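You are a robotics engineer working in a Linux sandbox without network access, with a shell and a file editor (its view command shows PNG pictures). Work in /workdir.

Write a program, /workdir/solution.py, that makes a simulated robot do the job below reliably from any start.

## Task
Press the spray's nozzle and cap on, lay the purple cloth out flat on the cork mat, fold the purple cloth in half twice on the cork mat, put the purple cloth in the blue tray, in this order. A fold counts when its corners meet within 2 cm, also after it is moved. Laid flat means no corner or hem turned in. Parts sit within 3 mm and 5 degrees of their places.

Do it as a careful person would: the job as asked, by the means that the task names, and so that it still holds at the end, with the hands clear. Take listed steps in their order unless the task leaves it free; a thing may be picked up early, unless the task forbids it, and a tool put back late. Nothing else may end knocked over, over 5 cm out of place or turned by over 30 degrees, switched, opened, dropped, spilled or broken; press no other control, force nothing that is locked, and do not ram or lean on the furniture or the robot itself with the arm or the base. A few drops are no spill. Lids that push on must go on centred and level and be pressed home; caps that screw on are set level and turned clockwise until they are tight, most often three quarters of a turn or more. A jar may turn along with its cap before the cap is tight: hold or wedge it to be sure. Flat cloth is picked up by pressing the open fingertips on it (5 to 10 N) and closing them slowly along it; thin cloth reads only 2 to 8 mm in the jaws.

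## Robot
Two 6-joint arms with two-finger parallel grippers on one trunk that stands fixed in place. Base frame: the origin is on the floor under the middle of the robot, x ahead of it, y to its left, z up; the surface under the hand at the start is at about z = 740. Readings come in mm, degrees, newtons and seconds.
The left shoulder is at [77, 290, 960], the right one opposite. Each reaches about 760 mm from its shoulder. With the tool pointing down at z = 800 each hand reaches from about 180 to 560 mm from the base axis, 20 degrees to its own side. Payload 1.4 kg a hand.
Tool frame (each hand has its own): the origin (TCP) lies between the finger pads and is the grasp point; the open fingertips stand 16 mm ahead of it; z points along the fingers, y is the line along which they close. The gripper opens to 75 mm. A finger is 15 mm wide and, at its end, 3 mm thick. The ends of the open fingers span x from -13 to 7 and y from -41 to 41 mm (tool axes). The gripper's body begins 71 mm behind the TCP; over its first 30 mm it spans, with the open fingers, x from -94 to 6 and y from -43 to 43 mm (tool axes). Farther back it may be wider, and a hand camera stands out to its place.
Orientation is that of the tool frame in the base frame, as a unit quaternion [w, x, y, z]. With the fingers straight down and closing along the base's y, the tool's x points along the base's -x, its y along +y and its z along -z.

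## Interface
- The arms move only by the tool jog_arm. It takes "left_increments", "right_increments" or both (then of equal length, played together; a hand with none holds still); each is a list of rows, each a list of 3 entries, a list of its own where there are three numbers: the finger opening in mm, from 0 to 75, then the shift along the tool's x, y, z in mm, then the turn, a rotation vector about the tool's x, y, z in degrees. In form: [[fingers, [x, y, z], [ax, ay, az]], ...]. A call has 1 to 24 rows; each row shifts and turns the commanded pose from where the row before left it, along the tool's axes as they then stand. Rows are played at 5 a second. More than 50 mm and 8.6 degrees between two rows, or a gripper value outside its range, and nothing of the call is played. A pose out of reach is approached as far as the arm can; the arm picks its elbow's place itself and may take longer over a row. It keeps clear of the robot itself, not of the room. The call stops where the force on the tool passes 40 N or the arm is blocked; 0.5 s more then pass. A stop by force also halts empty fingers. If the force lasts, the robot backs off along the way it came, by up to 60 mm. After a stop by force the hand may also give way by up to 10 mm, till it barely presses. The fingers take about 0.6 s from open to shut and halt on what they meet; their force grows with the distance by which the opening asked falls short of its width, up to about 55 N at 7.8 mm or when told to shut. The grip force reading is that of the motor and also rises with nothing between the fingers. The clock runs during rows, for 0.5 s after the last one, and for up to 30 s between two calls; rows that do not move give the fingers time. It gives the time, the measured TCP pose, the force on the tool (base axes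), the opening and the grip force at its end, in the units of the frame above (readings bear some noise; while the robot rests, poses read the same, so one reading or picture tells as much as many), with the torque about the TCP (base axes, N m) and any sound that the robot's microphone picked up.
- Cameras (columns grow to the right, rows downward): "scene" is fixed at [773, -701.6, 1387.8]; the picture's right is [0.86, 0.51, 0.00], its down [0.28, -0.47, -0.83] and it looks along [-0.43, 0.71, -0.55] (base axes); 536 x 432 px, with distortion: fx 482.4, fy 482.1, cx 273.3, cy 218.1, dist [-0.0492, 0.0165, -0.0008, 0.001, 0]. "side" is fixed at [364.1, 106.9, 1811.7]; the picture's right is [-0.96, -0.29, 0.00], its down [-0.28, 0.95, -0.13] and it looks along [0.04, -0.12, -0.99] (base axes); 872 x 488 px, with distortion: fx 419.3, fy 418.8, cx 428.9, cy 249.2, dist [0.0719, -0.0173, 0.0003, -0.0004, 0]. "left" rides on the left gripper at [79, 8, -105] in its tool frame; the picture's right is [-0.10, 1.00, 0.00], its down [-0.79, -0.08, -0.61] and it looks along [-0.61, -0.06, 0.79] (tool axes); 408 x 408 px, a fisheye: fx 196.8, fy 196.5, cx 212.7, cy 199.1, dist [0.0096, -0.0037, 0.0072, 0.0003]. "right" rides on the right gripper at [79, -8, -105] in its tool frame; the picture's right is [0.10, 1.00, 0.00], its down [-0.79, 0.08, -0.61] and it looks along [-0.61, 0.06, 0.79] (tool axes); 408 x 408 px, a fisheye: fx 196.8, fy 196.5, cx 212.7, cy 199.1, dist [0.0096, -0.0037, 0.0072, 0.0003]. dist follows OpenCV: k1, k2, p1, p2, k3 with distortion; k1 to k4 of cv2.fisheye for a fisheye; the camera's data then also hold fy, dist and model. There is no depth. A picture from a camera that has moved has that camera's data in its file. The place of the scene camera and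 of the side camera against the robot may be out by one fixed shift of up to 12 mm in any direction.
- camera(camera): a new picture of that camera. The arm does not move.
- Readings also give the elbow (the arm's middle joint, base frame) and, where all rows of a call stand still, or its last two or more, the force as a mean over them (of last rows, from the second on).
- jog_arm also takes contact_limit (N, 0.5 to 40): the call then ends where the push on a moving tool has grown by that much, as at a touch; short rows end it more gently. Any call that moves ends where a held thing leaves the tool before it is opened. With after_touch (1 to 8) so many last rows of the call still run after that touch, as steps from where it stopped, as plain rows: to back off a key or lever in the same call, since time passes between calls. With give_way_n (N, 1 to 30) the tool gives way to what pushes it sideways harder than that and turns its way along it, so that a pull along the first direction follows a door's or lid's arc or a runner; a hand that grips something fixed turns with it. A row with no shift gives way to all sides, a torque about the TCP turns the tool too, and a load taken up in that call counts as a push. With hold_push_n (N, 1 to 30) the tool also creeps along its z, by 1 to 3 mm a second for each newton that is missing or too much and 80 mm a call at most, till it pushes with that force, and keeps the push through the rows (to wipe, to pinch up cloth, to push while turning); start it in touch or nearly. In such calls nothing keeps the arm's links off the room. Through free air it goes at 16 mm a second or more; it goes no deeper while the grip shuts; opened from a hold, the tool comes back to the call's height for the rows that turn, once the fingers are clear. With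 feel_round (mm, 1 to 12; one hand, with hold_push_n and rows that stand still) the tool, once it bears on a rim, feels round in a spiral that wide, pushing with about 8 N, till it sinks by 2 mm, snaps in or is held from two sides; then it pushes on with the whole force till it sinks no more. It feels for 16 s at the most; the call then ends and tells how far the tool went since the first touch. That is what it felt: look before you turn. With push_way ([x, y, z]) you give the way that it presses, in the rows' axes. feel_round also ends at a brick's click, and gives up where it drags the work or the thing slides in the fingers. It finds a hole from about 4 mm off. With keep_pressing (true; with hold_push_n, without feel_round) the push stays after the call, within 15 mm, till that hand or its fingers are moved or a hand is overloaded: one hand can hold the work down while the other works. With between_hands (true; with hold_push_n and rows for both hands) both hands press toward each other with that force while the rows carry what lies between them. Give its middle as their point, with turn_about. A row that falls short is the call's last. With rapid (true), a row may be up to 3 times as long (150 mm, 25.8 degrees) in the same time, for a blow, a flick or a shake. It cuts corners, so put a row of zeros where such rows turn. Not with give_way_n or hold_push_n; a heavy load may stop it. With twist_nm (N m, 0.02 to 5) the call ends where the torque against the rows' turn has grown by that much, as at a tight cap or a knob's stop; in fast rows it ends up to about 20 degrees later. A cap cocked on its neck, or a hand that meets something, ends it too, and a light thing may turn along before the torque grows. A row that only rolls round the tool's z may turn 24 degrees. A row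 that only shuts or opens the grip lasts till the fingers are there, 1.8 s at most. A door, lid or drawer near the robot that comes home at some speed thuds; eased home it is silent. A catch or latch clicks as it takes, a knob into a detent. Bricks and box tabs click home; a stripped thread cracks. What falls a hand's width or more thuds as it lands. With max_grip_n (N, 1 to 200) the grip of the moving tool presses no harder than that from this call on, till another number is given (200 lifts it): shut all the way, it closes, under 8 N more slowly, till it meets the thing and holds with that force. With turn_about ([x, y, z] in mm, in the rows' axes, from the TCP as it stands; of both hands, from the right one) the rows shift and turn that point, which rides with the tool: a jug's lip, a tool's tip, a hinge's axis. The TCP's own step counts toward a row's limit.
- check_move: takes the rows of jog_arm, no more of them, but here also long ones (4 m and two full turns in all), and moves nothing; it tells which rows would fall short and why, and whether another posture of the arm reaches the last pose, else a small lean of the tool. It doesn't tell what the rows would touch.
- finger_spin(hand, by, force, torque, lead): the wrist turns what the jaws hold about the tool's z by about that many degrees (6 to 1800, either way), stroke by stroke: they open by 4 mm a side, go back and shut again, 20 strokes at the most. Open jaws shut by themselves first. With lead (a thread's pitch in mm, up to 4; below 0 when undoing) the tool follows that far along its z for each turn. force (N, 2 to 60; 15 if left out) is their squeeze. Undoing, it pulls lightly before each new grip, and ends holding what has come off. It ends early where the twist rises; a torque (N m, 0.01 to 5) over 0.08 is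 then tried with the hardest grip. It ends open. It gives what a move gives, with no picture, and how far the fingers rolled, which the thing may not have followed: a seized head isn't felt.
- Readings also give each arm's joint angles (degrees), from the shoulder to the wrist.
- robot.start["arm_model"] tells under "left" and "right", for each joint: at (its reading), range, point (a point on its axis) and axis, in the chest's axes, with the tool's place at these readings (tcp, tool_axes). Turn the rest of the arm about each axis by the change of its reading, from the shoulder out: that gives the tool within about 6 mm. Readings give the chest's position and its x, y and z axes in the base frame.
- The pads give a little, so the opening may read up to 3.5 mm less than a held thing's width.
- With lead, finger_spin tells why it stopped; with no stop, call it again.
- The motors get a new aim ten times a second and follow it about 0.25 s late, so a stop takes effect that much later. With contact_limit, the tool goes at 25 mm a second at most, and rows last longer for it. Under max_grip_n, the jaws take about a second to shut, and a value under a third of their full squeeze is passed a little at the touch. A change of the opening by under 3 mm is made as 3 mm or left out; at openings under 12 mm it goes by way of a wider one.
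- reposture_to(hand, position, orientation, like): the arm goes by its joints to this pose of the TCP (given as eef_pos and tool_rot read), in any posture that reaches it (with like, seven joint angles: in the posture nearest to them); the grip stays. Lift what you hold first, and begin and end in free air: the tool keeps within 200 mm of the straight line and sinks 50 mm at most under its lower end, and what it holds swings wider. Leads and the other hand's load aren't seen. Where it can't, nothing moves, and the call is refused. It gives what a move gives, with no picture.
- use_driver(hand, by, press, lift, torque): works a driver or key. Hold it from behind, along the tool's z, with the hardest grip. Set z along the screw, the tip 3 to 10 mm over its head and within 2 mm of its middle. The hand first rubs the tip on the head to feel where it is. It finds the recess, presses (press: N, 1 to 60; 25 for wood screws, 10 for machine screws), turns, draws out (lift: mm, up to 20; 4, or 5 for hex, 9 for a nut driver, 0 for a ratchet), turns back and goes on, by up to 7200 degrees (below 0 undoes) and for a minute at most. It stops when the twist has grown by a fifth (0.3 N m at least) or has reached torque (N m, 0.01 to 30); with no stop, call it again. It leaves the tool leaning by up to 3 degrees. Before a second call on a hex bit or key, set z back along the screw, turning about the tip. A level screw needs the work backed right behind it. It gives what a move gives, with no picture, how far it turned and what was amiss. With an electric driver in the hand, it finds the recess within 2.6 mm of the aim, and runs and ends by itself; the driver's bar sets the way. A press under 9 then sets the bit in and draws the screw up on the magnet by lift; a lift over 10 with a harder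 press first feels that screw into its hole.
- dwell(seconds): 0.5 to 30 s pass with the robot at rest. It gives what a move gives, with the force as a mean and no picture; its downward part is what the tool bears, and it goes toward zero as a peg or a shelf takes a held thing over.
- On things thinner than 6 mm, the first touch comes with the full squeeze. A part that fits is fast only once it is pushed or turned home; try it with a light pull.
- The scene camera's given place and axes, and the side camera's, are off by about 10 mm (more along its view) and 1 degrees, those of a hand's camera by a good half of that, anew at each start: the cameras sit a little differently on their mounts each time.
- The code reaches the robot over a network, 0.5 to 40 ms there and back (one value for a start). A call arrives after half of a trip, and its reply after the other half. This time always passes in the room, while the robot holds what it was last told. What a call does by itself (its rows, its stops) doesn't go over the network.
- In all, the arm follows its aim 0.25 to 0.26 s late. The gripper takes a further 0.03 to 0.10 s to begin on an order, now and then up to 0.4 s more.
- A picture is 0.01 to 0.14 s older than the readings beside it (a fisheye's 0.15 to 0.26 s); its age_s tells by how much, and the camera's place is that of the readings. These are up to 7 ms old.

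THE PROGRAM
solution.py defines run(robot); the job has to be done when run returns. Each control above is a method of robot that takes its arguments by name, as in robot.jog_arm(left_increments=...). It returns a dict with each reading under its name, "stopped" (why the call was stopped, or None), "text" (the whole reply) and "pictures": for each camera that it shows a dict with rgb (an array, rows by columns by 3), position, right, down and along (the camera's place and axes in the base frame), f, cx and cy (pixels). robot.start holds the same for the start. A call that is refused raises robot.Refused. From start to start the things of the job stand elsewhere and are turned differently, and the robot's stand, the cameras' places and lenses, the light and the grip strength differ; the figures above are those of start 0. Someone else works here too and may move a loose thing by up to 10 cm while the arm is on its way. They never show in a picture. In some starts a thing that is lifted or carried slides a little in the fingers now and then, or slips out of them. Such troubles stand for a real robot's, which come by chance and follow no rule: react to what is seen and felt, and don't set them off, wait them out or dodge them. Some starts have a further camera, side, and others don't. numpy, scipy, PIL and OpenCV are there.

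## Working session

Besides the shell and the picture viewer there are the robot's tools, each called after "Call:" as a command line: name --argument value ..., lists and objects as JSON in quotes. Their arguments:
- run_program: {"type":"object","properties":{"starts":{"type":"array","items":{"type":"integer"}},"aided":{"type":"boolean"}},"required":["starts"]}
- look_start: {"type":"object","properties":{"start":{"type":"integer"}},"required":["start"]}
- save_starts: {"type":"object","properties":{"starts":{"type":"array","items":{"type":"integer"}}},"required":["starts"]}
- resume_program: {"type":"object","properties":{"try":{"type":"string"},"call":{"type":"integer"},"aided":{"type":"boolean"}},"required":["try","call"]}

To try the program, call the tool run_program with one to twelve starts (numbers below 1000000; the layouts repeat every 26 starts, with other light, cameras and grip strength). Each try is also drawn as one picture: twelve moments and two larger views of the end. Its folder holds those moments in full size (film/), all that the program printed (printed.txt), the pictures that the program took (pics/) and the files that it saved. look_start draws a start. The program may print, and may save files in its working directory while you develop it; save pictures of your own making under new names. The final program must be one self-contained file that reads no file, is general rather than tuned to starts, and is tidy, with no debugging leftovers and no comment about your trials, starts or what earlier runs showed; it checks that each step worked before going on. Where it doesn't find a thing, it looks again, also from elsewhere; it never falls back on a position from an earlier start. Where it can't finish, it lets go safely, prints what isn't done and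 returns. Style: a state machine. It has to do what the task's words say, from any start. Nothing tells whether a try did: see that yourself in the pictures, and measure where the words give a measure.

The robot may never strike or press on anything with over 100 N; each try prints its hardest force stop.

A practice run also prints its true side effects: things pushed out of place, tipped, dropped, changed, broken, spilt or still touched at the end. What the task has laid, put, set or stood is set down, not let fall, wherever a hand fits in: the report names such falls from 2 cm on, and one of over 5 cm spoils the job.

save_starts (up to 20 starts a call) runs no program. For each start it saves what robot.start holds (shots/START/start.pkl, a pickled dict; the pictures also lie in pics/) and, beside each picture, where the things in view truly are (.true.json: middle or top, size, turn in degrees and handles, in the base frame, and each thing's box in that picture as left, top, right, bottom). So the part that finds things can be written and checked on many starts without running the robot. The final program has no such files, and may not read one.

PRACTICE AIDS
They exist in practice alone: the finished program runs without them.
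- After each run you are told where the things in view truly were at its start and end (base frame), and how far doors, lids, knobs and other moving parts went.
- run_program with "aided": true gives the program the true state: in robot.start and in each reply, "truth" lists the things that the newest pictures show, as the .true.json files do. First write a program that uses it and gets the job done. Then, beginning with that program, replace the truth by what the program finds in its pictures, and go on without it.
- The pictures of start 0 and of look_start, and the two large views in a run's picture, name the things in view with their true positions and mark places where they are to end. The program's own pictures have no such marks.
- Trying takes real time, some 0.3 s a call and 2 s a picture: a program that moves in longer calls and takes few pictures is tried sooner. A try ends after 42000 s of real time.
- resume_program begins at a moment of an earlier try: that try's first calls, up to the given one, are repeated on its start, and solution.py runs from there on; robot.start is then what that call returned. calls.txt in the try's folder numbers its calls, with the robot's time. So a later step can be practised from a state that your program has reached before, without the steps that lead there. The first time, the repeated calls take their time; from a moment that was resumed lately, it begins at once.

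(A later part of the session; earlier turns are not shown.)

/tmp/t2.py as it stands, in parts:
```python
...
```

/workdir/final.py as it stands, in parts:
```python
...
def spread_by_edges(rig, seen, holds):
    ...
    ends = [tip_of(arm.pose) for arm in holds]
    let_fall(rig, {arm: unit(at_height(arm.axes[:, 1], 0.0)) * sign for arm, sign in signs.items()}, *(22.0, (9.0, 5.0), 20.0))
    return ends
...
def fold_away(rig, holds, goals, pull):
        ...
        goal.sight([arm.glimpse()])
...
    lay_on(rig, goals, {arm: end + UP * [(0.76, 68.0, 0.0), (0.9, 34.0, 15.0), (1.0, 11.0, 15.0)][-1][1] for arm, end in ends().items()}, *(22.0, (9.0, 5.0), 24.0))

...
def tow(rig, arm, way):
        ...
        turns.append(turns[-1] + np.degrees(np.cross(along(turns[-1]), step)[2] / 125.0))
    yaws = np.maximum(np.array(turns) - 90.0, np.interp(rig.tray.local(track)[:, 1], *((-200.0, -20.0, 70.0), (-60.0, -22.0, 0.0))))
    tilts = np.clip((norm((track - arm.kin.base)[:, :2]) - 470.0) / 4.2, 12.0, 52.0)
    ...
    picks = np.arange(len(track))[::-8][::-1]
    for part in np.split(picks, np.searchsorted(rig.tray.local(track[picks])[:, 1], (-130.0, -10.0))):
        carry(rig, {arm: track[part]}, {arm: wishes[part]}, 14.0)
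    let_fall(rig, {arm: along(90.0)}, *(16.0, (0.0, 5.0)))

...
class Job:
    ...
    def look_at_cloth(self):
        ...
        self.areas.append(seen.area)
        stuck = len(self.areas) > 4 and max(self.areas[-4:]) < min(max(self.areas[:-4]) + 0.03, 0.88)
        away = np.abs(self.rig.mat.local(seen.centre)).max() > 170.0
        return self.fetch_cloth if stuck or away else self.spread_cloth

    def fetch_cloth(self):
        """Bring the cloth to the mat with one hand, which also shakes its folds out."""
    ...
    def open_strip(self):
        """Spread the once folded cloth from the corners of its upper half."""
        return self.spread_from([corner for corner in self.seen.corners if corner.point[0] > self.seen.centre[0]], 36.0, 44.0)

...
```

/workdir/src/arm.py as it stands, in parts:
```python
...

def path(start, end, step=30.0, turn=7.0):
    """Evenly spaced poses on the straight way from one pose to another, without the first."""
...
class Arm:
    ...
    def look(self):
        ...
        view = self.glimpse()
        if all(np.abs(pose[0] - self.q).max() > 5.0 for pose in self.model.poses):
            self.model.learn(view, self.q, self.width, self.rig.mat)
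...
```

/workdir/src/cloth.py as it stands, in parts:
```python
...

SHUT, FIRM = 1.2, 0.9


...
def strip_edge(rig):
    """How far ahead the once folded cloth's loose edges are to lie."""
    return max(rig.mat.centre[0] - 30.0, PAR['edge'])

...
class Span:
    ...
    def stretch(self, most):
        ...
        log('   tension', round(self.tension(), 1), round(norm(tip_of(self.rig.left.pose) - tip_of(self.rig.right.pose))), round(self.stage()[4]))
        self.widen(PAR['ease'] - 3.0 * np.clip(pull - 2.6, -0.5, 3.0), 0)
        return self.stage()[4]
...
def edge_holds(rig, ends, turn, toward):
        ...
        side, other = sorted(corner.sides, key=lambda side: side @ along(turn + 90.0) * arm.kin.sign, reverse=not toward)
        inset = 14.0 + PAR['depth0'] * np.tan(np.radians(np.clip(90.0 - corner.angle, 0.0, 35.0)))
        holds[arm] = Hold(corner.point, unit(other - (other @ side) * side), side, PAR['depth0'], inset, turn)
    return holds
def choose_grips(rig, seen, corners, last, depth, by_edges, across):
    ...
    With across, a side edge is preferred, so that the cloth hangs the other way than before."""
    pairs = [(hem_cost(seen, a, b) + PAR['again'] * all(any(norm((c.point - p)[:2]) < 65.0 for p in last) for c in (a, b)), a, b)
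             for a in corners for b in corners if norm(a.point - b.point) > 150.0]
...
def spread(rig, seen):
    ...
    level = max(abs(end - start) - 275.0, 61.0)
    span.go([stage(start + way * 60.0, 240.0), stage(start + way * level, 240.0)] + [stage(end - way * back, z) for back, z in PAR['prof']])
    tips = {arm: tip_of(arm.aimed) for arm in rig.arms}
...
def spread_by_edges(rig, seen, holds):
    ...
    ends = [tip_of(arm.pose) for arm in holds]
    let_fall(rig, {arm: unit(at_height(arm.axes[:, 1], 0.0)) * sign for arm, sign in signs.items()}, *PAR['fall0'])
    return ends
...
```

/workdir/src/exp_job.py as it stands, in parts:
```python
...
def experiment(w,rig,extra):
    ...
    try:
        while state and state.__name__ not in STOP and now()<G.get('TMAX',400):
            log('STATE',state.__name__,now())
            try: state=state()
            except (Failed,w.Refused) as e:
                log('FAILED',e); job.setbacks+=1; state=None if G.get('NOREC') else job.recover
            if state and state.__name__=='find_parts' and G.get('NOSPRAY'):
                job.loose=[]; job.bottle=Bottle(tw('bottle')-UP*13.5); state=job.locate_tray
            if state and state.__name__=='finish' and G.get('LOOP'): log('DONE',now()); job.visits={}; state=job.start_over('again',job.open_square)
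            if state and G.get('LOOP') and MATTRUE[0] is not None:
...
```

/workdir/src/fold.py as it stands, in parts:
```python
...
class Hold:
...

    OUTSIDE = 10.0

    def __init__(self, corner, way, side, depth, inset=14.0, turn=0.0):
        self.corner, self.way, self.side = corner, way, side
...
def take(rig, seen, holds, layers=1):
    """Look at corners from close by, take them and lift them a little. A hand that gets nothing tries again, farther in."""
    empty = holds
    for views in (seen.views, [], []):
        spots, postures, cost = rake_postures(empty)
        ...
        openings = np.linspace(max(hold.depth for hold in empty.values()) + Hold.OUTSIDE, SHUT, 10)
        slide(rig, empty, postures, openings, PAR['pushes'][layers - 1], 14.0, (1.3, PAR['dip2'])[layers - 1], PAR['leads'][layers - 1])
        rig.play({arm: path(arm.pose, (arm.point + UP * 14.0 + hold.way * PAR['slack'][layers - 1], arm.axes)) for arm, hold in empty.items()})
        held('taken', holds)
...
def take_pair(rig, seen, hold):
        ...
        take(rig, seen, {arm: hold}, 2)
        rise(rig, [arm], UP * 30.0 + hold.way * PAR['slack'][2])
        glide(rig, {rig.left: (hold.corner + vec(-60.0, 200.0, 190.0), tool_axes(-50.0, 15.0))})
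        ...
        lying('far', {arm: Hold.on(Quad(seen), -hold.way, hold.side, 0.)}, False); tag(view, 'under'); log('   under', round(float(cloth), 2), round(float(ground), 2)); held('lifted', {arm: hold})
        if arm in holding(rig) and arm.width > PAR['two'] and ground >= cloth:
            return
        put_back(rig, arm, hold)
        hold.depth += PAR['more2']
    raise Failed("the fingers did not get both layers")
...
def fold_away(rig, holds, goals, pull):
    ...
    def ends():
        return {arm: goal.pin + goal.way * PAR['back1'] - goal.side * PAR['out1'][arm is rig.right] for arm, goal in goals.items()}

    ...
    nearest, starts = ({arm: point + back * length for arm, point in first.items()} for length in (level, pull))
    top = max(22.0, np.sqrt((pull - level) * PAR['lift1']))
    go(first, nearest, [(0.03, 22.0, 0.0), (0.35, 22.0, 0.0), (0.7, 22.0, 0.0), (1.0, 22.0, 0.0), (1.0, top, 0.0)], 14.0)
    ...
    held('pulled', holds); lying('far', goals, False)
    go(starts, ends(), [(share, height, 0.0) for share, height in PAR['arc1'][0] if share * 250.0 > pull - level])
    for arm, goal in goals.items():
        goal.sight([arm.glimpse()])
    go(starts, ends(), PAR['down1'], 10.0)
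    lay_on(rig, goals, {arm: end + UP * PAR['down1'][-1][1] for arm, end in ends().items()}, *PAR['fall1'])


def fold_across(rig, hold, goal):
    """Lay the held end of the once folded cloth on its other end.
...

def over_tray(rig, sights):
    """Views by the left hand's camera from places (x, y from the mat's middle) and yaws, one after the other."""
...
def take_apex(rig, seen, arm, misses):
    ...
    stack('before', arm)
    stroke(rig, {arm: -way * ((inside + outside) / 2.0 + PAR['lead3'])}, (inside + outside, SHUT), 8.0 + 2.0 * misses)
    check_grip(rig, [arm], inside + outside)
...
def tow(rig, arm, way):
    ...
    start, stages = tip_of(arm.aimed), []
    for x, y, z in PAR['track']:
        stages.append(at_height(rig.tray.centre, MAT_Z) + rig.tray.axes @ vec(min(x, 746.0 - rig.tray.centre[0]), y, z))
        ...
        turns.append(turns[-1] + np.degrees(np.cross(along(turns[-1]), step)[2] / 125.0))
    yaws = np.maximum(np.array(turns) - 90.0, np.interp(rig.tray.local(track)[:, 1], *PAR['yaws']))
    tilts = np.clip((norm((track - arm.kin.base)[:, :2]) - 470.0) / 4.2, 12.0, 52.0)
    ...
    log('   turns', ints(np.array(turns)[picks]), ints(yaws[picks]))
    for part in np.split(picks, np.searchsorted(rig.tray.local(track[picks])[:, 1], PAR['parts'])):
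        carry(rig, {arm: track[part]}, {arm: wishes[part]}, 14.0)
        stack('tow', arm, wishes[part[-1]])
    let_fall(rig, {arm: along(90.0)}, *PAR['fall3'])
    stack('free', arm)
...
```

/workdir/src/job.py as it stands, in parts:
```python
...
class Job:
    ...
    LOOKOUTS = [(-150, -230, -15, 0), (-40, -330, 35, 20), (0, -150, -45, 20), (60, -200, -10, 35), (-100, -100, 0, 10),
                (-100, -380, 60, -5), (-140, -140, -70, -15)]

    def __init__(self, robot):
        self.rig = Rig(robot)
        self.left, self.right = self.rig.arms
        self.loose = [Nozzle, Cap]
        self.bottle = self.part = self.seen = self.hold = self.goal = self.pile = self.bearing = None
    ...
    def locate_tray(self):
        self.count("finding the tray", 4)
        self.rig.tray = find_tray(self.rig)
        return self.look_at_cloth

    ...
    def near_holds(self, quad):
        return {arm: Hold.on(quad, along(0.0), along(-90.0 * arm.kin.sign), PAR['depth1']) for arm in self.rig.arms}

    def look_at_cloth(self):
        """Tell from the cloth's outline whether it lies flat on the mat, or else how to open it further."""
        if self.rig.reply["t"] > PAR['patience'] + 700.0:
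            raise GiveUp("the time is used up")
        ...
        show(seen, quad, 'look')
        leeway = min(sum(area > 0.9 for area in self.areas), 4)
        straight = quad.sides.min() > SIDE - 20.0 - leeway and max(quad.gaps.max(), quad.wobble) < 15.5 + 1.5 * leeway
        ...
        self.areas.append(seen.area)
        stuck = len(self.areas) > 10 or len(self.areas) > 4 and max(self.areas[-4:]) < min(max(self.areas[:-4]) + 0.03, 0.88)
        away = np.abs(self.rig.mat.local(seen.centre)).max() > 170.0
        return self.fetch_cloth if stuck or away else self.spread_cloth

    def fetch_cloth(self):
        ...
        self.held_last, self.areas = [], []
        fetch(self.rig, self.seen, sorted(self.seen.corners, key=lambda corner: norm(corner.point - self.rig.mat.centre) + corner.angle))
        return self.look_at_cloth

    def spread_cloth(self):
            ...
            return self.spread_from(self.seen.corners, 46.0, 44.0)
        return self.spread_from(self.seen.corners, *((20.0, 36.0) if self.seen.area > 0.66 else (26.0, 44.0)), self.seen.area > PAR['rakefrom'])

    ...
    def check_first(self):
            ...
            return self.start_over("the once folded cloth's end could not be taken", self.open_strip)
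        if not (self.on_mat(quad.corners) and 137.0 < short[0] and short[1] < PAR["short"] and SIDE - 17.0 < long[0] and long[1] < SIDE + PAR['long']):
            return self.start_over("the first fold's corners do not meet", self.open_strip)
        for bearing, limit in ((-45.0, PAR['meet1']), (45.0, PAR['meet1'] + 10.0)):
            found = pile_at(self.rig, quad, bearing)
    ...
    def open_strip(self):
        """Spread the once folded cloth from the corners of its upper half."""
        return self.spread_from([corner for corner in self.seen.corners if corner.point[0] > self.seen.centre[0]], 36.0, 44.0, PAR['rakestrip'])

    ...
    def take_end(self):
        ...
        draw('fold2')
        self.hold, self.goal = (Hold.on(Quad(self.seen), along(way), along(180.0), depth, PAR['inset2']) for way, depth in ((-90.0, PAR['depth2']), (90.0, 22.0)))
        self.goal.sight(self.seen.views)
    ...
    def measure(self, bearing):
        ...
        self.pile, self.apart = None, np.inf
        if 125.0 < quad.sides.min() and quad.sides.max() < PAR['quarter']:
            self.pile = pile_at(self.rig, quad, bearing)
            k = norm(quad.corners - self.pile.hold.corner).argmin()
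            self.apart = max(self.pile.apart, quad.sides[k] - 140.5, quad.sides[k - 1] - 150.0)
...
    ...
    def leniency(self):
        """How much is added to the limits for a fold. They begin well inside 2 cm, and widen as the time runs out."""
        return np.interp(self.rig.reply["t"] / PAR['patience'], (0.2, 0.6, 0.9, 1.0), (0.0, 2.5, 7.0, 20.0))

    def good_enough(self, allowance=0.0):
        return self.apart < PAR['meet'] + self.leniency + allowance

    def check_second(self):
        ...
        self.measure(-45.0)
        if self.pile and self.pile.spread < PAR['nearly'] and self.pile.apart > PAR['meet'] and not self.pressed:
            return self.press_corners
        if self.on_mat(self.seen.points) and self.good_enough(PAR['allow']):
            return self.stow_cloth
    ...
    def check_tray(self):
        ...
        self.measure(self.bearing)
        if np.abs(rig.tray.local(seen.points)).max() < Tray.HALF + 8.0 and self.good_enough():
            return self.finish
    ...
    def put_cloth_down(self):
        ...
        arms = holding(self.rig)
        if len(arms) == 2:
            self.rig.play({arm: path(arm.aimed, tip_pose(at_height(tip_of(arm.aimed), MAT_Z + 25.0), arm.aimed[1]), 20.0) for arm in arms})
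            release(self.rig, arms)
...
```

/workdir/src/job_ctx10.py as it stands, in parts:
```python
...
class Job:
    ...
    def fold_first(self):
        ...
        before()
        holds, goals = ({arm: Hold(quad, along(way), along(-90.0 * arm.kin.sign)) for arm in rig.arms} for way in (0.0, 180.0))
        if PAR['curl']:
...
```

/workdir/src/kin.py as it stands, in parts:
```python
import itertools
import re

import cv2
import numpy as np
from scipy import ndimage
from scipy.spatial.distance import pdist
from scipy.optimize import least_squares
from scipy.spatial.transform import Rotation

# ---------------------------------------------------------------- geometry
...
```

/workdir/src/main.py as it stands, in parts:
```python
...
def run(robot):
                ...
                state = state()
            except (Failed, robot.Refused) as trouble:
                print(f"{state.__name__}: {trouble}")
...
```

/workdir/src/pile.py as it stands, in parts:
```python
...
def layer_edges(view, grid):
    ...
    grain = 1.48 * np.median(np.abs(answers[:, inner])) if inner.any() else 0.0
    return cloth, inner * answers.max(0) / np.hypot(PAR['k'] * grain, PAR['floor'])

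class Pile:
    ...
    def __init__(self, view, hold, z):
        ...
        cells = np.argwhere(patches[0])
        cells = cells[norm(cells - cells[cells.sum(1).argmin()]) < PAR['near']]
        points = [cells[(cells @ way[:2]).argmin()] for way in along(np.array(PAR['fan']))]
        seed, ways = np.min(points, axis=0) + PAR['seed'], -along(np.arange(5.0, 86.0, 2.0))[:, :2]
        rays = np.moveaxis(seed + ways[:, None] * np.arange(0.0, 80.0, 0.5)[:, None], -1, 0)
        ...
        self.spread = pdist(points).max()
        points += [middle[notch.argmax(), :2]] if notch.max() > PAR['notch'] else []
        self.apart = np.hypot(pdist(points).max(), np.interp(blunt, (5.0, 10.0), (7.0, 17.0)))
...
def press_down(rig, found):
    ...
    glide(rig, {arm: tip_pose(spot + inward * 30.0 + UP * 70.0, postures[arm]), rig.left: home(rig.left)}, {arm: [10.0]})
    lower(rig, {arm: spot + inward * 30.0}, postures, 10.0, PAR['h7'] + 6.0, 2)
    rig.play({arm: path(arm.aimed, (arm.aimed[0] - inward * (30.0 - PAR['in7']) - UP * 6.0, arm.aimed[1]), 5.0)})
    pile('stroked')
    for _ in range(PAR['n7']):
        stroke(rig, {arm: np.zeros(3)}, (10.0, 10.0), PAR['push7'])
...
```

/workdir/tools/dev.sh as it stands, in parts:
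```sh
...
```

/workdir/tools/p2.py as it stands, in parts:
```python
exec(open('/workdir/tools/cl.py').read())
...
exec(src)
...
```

```bash
cd /workdir && sed -n '/^class TrueArm/,$p' src/calib.py
```

```text
class TrueArm:
    """Maps joint readings to the hand's true pose, fitted to what the hand's camera sees.

    Unknowns: joint zeros, give under load, the base's turn and place, the camera's turn and place."""

    USUAL = vec(0, 0, 0, 0, 0, 0, .04, .05, .5, .7, 0, -.7, 0, 0, 0, 0, 0, 0, 0, 0, 0, 0)
    SPREAD = vec(2, 1.5, 1.5, 3, 2, 3, .04, .06, .3, .4, .7, .7, 3, 20, 20, 8, .5, .5, .5, 6, 6, 7)
    PLAY = np.repeat([0.15, 0.8], 3)

    def __init__(self, kinematics, mount):
        self.kin, self.mount = kinematics, mount
        self.x = self.USUAL.copy()
        self.poses, self.tips = [], []

    def _give(self, q, x):
        return x[..., :6] + np.pad(x[..., 6:10] * self.kin.load(q), [(0, 0)] * (q.ndim - 1) + [(1, 1)])

    def tool(self, q, x=None):
        x = self.x if x is None else x
        point, axes = self.kin.forward(q + self._give(q, x))
        turn = from_rotvec(x[10:13])
        return (point - self.kin.base) @ turn.T + self.kin.base + x[13:16], turn @ axes

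    def joints(self, point, axes):
        """The readings at which the tool truly has this pose."""
        turn = from_rotvec(self.x[10:13])
        true = self.kin.inverse((point - self.kin.base - self.x[13:16]) @ turn + self.kin.base, turn.T @ axes)
        return true - self._give(true - self.x[:6], self.x)

    def camera_mount(self, x=None):
        x = self.x if x is None else x
        return self.mount[0] + x[19:22], from_rotvec(x[16:19]) @ self.mount[1]

    def camera(self, q, x=None):
        point, axes = self.tool(q, x)
        origin, turn = self.camera_mount(x)
        return point + axes @ origin, axes @ turn

    def tip_points(self, width, x=None):
        """The fingertips in the camera's axes."""
        origin, turn = self.camera_mount(x)
        tips = FINGER_TIP * [[1, -1, 1], [1, 1, 1]] + np.multiply.outer(width, [[0, -0.5, 0], [0, 0.5, 0]])
        return (tips - origin) @ turn

    def learn(self, view, q, width, mat):
        """Refit the model with what a view of the hand's camera shows."""
        view.origin, view.axes = self.camera(q)
        tips = finger_tips(view, view.pixels(self.tip_points(width))) if width > OPEN - 0.5 else None
        if tips is not None:
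            self.tips.append(view.local_rays(tips))
        information = mat.locate(view, (3.0, 15.0) if len(self.poses) < 6 else (0.6, 3.0))
        if information is not None:
            blurred = np.linalg.inv(np.linalg.inv(information + 1e-6 * np.eye(6)) + np.diag(self.PLAY ** 2))
            self.poses.append((q, view.origin, view.axes, np.linalg.cholesky(blurred).T))
            self.fit()

    def fit(self):
        q, origins, axes, weights = (np.array(column) for column in zip(*self.poses))

        def misfit(scaled):
            x = self.USUAL + scaled * self.SPREAD
            origin, turn = self.camera(q, x)
            error = np.hstack([to_rotvec(turn @ axes.transpose(0, 2, 1)), origin - origins])
            parts = [apply(weights, error).ravel(), scaled]
            if self.tips:
                parts.append((unit(self.tip_points(OPEN, x)) - np.median(self.tips, axis=0)).ravel() / 0.001)
            return np.concatenate(parts)

        start = (self.x - self.USUAL) / self.SPREAD
        self.x = self.USUAL + least_squares(misfit, start, loss="soft_l1", f_scale=2.0, max_nfev=8).x * self.SPREAD
```

```bash
cd /workdir && mkdir -p old28 && cp src/{kin,view,calib,arm,plan,parts,spray,clothsee,cloth,fold,pile,job,main}.py old28/ && python3 - <<'EOF'
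def sub(f,a,b,n=1):
    s=open(f).read(); assert s.count(a)==n,(f,a,s.count(a)); open(f,'w').write(s.replace(a,b))
J='src/job.py'; C='src/cloth.py'; F='src/fold.py'; A='src/arm.py'; P='src/pile.py'
sub('src/kin.py',"import re\n","import re\nimport time\n")
sub('src/kin.py',"from scipy.spatial.distance import pdist\nfrom scipy.optimize import least_squares\n","from scipy.optimize import least_squares\nfrom scipy.spatial.distance import pdist\n")
sub(A,"        if all(np.abs(pose[0] - self.q)","        if len(self.model.poses) < 80 and all(np.abs(pose[0] - self.q)")
# cloth
sub(C,"SHUT, FIRM = 1.2, 0.9\n","SHUT = 1.2  # the opening asked for to hold cloth\nFIRM = 0.9  # the least opening read with a fresh grip on it\n")
sub(C,"PAR['edge']","430.0")
sub(C,"PAR['ease'] - 3.0","-9.0 - 3.0")
sub(C,"        inset = 14.0 + PAR['depth0'] *","        inset = Hold.INSET + Hold.DEPTH *")
sub(C,"side, PAR['depth0'], inset, turn)","side, Hold.DEPTH, inset, turn)")
sub(C,"PAR['again']","60.0")
sub(C,"""    span.go([stage(start + way * 60.0, 240.0), stage(start + way * level, 240.0)] + [stage(end - way * back, z) for back, z in PAR['prof']])""",
"""    span.go([stage(start + way * 60.0, 240.0), stage(start + way * level, 240.0),
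             stage(end - way * 24.0, 75.0), stage(end - way * 7.0, 32.0), stage(end, 12.0)])""")
sub(C,"*PAR['fall0']","22.0, (9.0, 5.0), 20.0")
# fold
sub(F,"""    OUTSIDE = 10.0

    def __init__(self, corner, way, side, depth, inset=14.0, turn=0.0):""","""    DEPTH, INSET, OUTSIDE = 21.0, 14.0, 10.0

    def __init__(self, corner, way, side, depth=DEPTH, inset=INSET, turn=0.0):""")
sub(F,"""    empty = holds
""","""    push, dip, leads, slack = (7.0, 1.3, (2.0, 0.0), 0.0) if layers == 1 else (20.0, 1.6, (3.0, 4.0), 8.0)
    empty = holds
""")
sub(F,"PAR['pushes'][layers - 1], 14.0, (1.3, PAR['dip2'])[layers - 1], PAR['leads'][layers - 1])","push, 14.0, dip, leads)")
sub(F,"PAR['slack'][layers - 1]","slack")
sub(F,"PAR['slack'][2]","16.0"); sub(F,"PAR['two']","1.95"); sub(F,"PAR['more2']","2.0")
sub(F,"goal.pin + goal.way * PAR['back1'] - goal.side * PAR['out1'][arm is rig.right] for","goal.pin - goal.way * 2.0 + goal.side * (4.0 if arm is rig.left else -5.5) for")
sub(F,"PAR['lift1']","310.0")
sub(F,"""    go(starts, ends(), [(share, height, 0.0) for share, height in PAR['arc1'][0] if share * 250.0 > pull - level])""",
"""    arc = [(0.04, 35.0, 0.0), (0.22, 70.0, 0.0), (0.46, 112.0, 0.0), (0.66, 92.0, 0.0)]
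    go(starts, ends(), [stage for stage in arc if stage[0] * 250.0 > pull - level])""")
sub(F,"go(starts, ends(), PAR['down1'], 10.0)","go(starts, ends(), [(0.76, 68.0, 0.0), (0.9, 34.0, 15.0), (1.0, 11.0, 15.0)], 10.0)")
sub(F,"PAR['down1'][-1][1]","11.0"); sub(F,"*PAR['fall1']","22.0, (9.0, 5.0), 24.0")
s=open(F).read(); a=s.index("def fold_across"); b=s.index("def over_tray")
s=s[:a]+'''# Stages of the second fold: the hand's bearing from the crease, its height, its share of the first distance, its turn, lean and added tilt.
SWING = [(20, 65, 0.97, -5, 5, -5), (45, 90, 0.97, -20, 10, -10), (70, 75, 0.98, -35, 15, -15), (90, 58, 0.98, -45, 20, -15),
         (110, 50, 0.98, -45, 25, -15), (130, 46, 0.98, -35, 30, -15), (150, 42, 0.98, -22, 35, -15), (168, 32, 0.99, -8, 40, -15),
         (180, 15, 1.0, 0, 40, -15)]


def fold_across(rig, hold, goal):
    """Lay the held end of the once folded cloth on its other end.

    The hand swings low and wide about the loose end of the new crease, so that the rest of the flap rolls over after it.
    The less room it has to lean at the end, the farther the corners fall from it, so it stops short."""
    arm = rig.right
    start, first = at_height(tip_of(arm.pose), MAT_Z), np.degrees(np.arcsin(-arm.axes[2, 0]))
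    _, height, _, _, lean, tilt = SWING[-1]
    less = np.arange(0.0, 51.0, 5.0)
    last = np.array([leaning(tool_axes(heading(hold.way) + 90.0, first + tilt), hold.way, lean - each) for each in less])
    most = lean - less[(strain(arm, *tip_pose(goal.pin + UP * height, last)) + 2.0 * less).argmin()]
    log('   lean', most)
    middle = (start + goal.pin + goal.way * ((lean - most) / 7.0 - 1.5) - goal.side * 2.5) / 2.0
    points, postures = [], []
    for bearing, height, share, turn, lean, tilt in SWING:
        level = np.sqrt(share ** 2 - ((height - 14.0) / norm(start - middle)) ** 2)
        points.append(middle + rot(2, bearing) @ (start - middle) * level + UP * height)
        postures.append(rot(2, turn) @ leaning(tool_axes(heading(hold.way) + 90.0, first + tilt), hold.way, min(lean, most)))
    carry(rig, {arm: points}, {arm: postures}, 13.0)
    both('arc', arm, hold, goal, postures[-1])
    lay_on(rig, {arm: goal}, {arm: points[-1]}, 18.0, (12.0, 8.0), 26.0)


'''+s[b:]
open(F,'w').write(s)
sub(F,"PAR['lead3']","3.0")
sub(F,"PAR['track']","((-185, -228, 26), (-128, -140, 52), (-60, -38, 52), (-10, 33, 42), (20, 74, 30))")
sub(F,"*PAR['yaws']","(-200.0, -20.0, 70.0), (-60.0, -22.0, 0.0)"); sub(F,"PAR['parts']","(-130.0, -10.0)"); sub(F,"*PAR['fall3']","16.0, (0.0, 5.0)")
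# pile
sub(P,"PAR['k'] * grain, PAR['floor']","4.0 * grain, 0.015"); sub(P,"PAR['near']","45.0"); sub(P,"np.array(PAR['fan'])","vec(20.0, 45.0, 70.0, 79.0)")
sub(P,"PAR['seed']","40.0"); sub(P,"PAR['notch']","3.0"); sub(P,"PAR['h7'] + 6.0","20.0"); sub(P,"(30.0 - PAR['in7'])","27.0"); sub(P,"PAR['n7']","2"); sub(P,"PAR['push7']","5.0")
# job
sub(J,"""(-140, -140, -70, -15)]

""","""(-140, -140, -70, -15)]
    # Limits for a fold's measure, which allows for the pile's height. In the tray it also has to leave room for hidden corners.
    MEET_ONCE, MEET_ON_MAT, MEET_IN_TRAY = 18.0, 22.5, 16.5
    SECONDS = 26000.0

""")
sub(J,"""        self.rig = Rig(robot)
""","""        self.rig, self.deadline = Rig(robot), time.monotonic() + self.SECONDS
""")
sub(J,"""        if self.rig.reply["t"] > PAR['patience'] + 700.0:""","""        if time.monotonic() > self.deadline:""")
sub(J,"along(-90.0 * arm.kin.sign), PAR['depth1'])","along(-90.0 * arm.kin.sign))")
sub(J,"""        stuck = len(self.areas) > 10 or len(self.areas) > 4 and max(self.areas[-4:]) < min(max(self.areas[:-4]) + 0.03, 0.88)
        away = np.abs(self.rig.mat.local(seen.centre)).max() > 170.0
        return self.fetch_cloth if stuck or away else self.spread_cloth""","""        stuck = len(self.areas) > 4 and max(self.areas[-4:]) < min(max(self.areas[:-4]) + 0.03, 0.88)
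        tired = len(self.areas) > (15 if seen.area > 0.8 else 10)
        heaped = seen.area < 0.25 and len(self.areas) == 1 and self.count("shaking a heap out", np.inf) % 3 > 0
        away = np.abs(self.rig.mat.local(seen.centre)).max() > 170.0
        return self.fetch_cloth if stuck or tired or heaped or away else self.spread_cloth""")
sub(J,", self.seen.area > PAR['rakefrom'])",", by_edges=True)")
sub(J,", 36.0, 44.0, PAR['rakestrip'])",", 36.0, 44.0)")
sub(J,"""137.0 < short[0] and short[1] < PAR["short"] and SIDE - 17.0 < long[0] and long[1] < SIDE + PAR['long']""","""132.0 < short[0] and short[1] < 162.0 and SIDE - 17.0 < long[0] and long[1] < SIDE + 14.0""")
sub(J,"((-45.0, PAR['meet1']), (45.0, PAR['meet1'] + 10.0))","((-45.0, self.MEET_ONCE), (45.0, self.MEET_ONCE + 12.0))")
sub(J,"""        self.hold, self.goal = (Hold.on(Quad(self.seen), along(way), along(180.0), depth, PAR['inset2']) for way, depth in ((-90.0, PAR['depth2']), (90.0, 22.0)))""",
"""        self.hold = Hold.on(Quad(self.seen), along(-90.0), along(180.0), Hold.DEPTH, 16.0)
        self.goal = Hold.on(Quad(self.seen), along(90.0), along(180.0), Hold.DEPTH + 1.0, 16.0)""")
sub(J,"PAR['quarter']","195.0")
sub(J,"""            k = norm(quad.corners - self.pile.hold.corner).argmin()
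            self.apart = max(self.pile.apart, quad.sides[k] - 140.5, quad.sides[k - 1] - 150.0)""","""            hems, _, crease, ends = np.roll(quad.sides, -norm(quad.corners - self.pile.hold.corner).argmin())
            self.apart = max(self.pile.apart, (hems + crease) / 2.0 - 143.5, hems - 149.0, ends - 151.0, abs(hems - crease) - 8.0)""")
sub(J,"""        return np.interp(self.rig.reply["t"] / PAR['patience'], (0.2, 0.6, 0.9, 1.0), (0.0, 2.5, 7.0, 20.0))

    def good_enough(self, allowance=0.0):
        return self.apart < PAR['meet'] + self.leniency + allowance
""","""        return np.interp(self.deadline - time.monotonic(), (1000.0, 1800.0, 3300.0, 7000.0, 9000.0), (20.0, 7.5, 4.0, 2.5, 0.0))
""")
sub(J,'''"""How much is added to the limits for a fold. They begin well inside 2 cm, and widen as the time runs out."""''','''"""How much is added to the limits for a fold when little time is left to make a better one."""''')
sub(J,"self.pile.spread < PAR['nearly'] and self.pile.apart > PAR['meet'] and not self.pressed","self.pile.spread < self.MEET_ON_MAT and self.pile.apart > self.MEET_IN_TRAY and not self.pressed")
sub(J,"self.good_enough(PAR['allow'])","self.apart < self.MEET_ON_MAT + self.leniency")
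sub(J,"self.good_enough()","self.apart < self.MEET_IN_TRAY + self.leniency")
EOF
grep -n "PAR" src/{kin,view,calib,arm,plan,parts,spray,clothsee,cloth,fold,pile,job,main}.py; tools/py tools/final.py; grep -n "_draw\|def draw" src/exp_{base,fold3,fold4,fold5}.py | cut -c1-150
```

```text
src/job.py:241:            log('   APART1', bearing, round(found.spread))
src/job.py:280:        log('   APART', ints([self.pile.spread, self.pile.apart, self.apart]) if self.pile else None); pile('measured')
lines 2447 PAR inlined 0 undefined set()
unused ['__init__']
long lines 1
src/exp_base.py:50:def draw(what,good=True):
src/exp_fold3.py:24:def draw(what,*a):
src/exp_fold3.py:119:def draw(what,*a):
src/exp_fold3.py:126:_draw=draw
src/exp_fold3.py:127:def draw(what,*a):
src/exp_fold3.py:128:    _draw(what)
src/exp_fold3.py:136:def draw(what,*a):
src/exp_fold3.py:137:    _draw(what)
src/exp_fold4.py:8:def draw(what,*a):
src/exp_fold4.py:9:    _draw(what)
src/exp_fold5.py:9:def draw(what,*a):
src/exp_fold5.py:10:    _draw(what)
```

```bash
cd /workdir && python3 - <<'EOF'
def sub(f,a,b,n=1):
    s=open(f).read(); assert s.count(a)==n,(f,a,s.count(a)); open(f,'w').write(s.replace(a,b))
J='src/job.py'
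sub(J,"""        heaped = seen.area < 0.25 and len(self.areas) == 1 and self.count("shaking a heap out", np.inf) % 3 > 0
        away = np.abs(self.rig.mat.local(seen.centre)).max() > 170.0
""","""        heaped, away = seen.area < 0.22, np.abs(self.rig.mat.local(seen.centre)).max() > 170.0
""")
sub(J,"""        leeway = min(""","""        if self.setbacks > 5:
            self.setbacks = 0
            return self.fetch_cloth
        leeway = min(""")
sub(J,"""        fetch(self.rig, self.seen, sorted(self.seen.corners, key=lambda corner: norm(corner.point - self.rig.mat.centre) + corner.angle))
""","""        corners = sorted(self.seen.corners, key=lambda corner: norm(corner.point - self.rig.mat.centre) + corner.angle)
        tried = max(self.setbacks - 2, 0)
        fetch(self.rig, self.seen, corners[tried:] + corners[:tried])
""")
sub(J,"""        self.rig.tray = find_tray(self.rig)
        return""","""        self.rig.tray, self.setbacks = find_tray(self.rig), 0
        return""")
sub(J,"        if len(arms) == 2:\n","        if len(arms) == 2 or arms and self.setbacks > 5:\n")
sub('src/main.py',"except (Failed, robot.Refused) as trouble:","except (Failed, robot.Refused, *UNREADABLE) as trouble:")
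sub('src/arm.py','''def path(start''','''# What the fits raise on a picture that shows too little.
UNREADABLE = (ValueError, IndexError)


def path(start''')
sub('src/exp_job.py',"now()<G.get('TMAX',400):","(now()<G.get('TMAX',400) or MATTRUE[0] is None):")
sub('src/exp_job.py',"state.__name__=='finish' and G.get('LOOP'):","state.__name__=='finish' and G.get('LOOP') and MATTRUE[0] is not None:")
sub('src/exp_job.py',"except (Failed,w.Refused) as e:\n                log('FAILED',e);","except (Failed,w.Refused,*UNREADABLE) as e:\n                log('FAILED',e,__import__('traceback').format_exc()*isinstance(e,UNREADABLE));")
EOF
grep -n "MATTRUE" src/dev.py | cut -c1-200; sed -n 1,100p src/dev.py | grep -n "def run" ; tools/dev.sh "LOOP=1;TMAX=1500;M1=99;M2=99" && tools/py /tmp/t2.py 2>&1 | cut -c1-200 | grep ">>\|APART\|Error"; tools/py tools/force.py 3 stow_cloth quarter 2>&1 | cut -c1-200 | tail -2; tools/py tools/force.py 2,1 check_first,take_end,fold_second stripy 2>&1 | cut -c1-200 | grep ">>\|lean\|Error"; tools/py tools/force.py 2 look_at_cloth,spread_cloth,fetch_cloth,fold_first flat 2>&1 | cut -c1-200 | grep ">>\|Error"; tools/py tools/force.py 2 open_strip stripy 2>&1 | cut -c1-200 | grep ">>\|Error"
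```

```text
44:    return m.centre+(np.array(p,float)-MATTRUE[0])@m.axes.T
45:MATTRUE=[None]
79:    pickle.dump((_enc((rig,extra),set()),NCALL[0],MATTRUE[0],W[0].truth),open(f'ck_{rig.reply["t"]:.1f}.pkl','wb'))
87:            st,NCALL[0],MATTRUE[0],tr=pickle.load(open(f,'rb'))
93:    if 'cork mat' in w.truth: MATTRUE[0]=np.array(w.truth['cork mat']['top'])
95:def run(robot):
   APART [4,8,8]
>> check_second -> stow_cloth cpu 1.2
>> press_corners -> check_second cpu 0.1
   APART [1,7,7]
>> check_tray -> finish cpu 1.2
   APART [1,7,7]
>> check_second -> stow_cloth cpu 1.3
>> press_corners -> check_second cpu 0.1
   APART [3,8,8]
>> check_tray -> finish cpu 1.2
   APART [3,8,8]
>> check_second -> stow_cloth cpu 1.2
>> press_corners -> check_second cpu 0.1
   APART [1,7,7]
>> check_tray -> finish cpu 1.3
    free (-43, 34, 23) 
>> stow_cloth -> check_tray cpu 3.3
>> check_first -> take_end cpu 1.7
>> take_end -> fold_second cpu 0.7
   lean 35.0
>> fold_second -> check_second cpu 0.2
>> check_first -> take_end cpu 1.8
>> take_end -> fold_second cpu 0.7
   lean 10.0
>> fold_second -> check_second cpu 0.2
>> look_at_cloth -> fold_first cpu 0.7
>> spread_cloth -> look_at_cloth cpu 7.5
>> fetch_cloth -> look_at_cloth cpu 0.9
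>> fold_first -> check_first cpu 3.1
>> open_strip -> look_at_cloth cpu 4.8
```

```bash
cd /workdir; ls; wc -l solution.py; grep -n "LOOP\|TMAX" solution.py | head
```

```text
__pycache__
dev.txt
fallback.py
final.py
old28
pics
runs
shots
solution.py
src
start0
tools
view
2934 solution.py
2733:        while state and state.__name__ not in STOP and (now()<G.get('TMAX',400) or MATTRUE[0] is None):
2740:            if state and state.__name__=='finish' and G.get('LOOP') and MATTRUE[0] is not None: log('DONE',now()); job.visits={}; state=job.start_over('again',job.open_square)
2741:            if state and G.get('LOOP') and MATTRUE[0] is not None:
2934:LOOP=1;TMAX=1500;M1=99;M2=99
```

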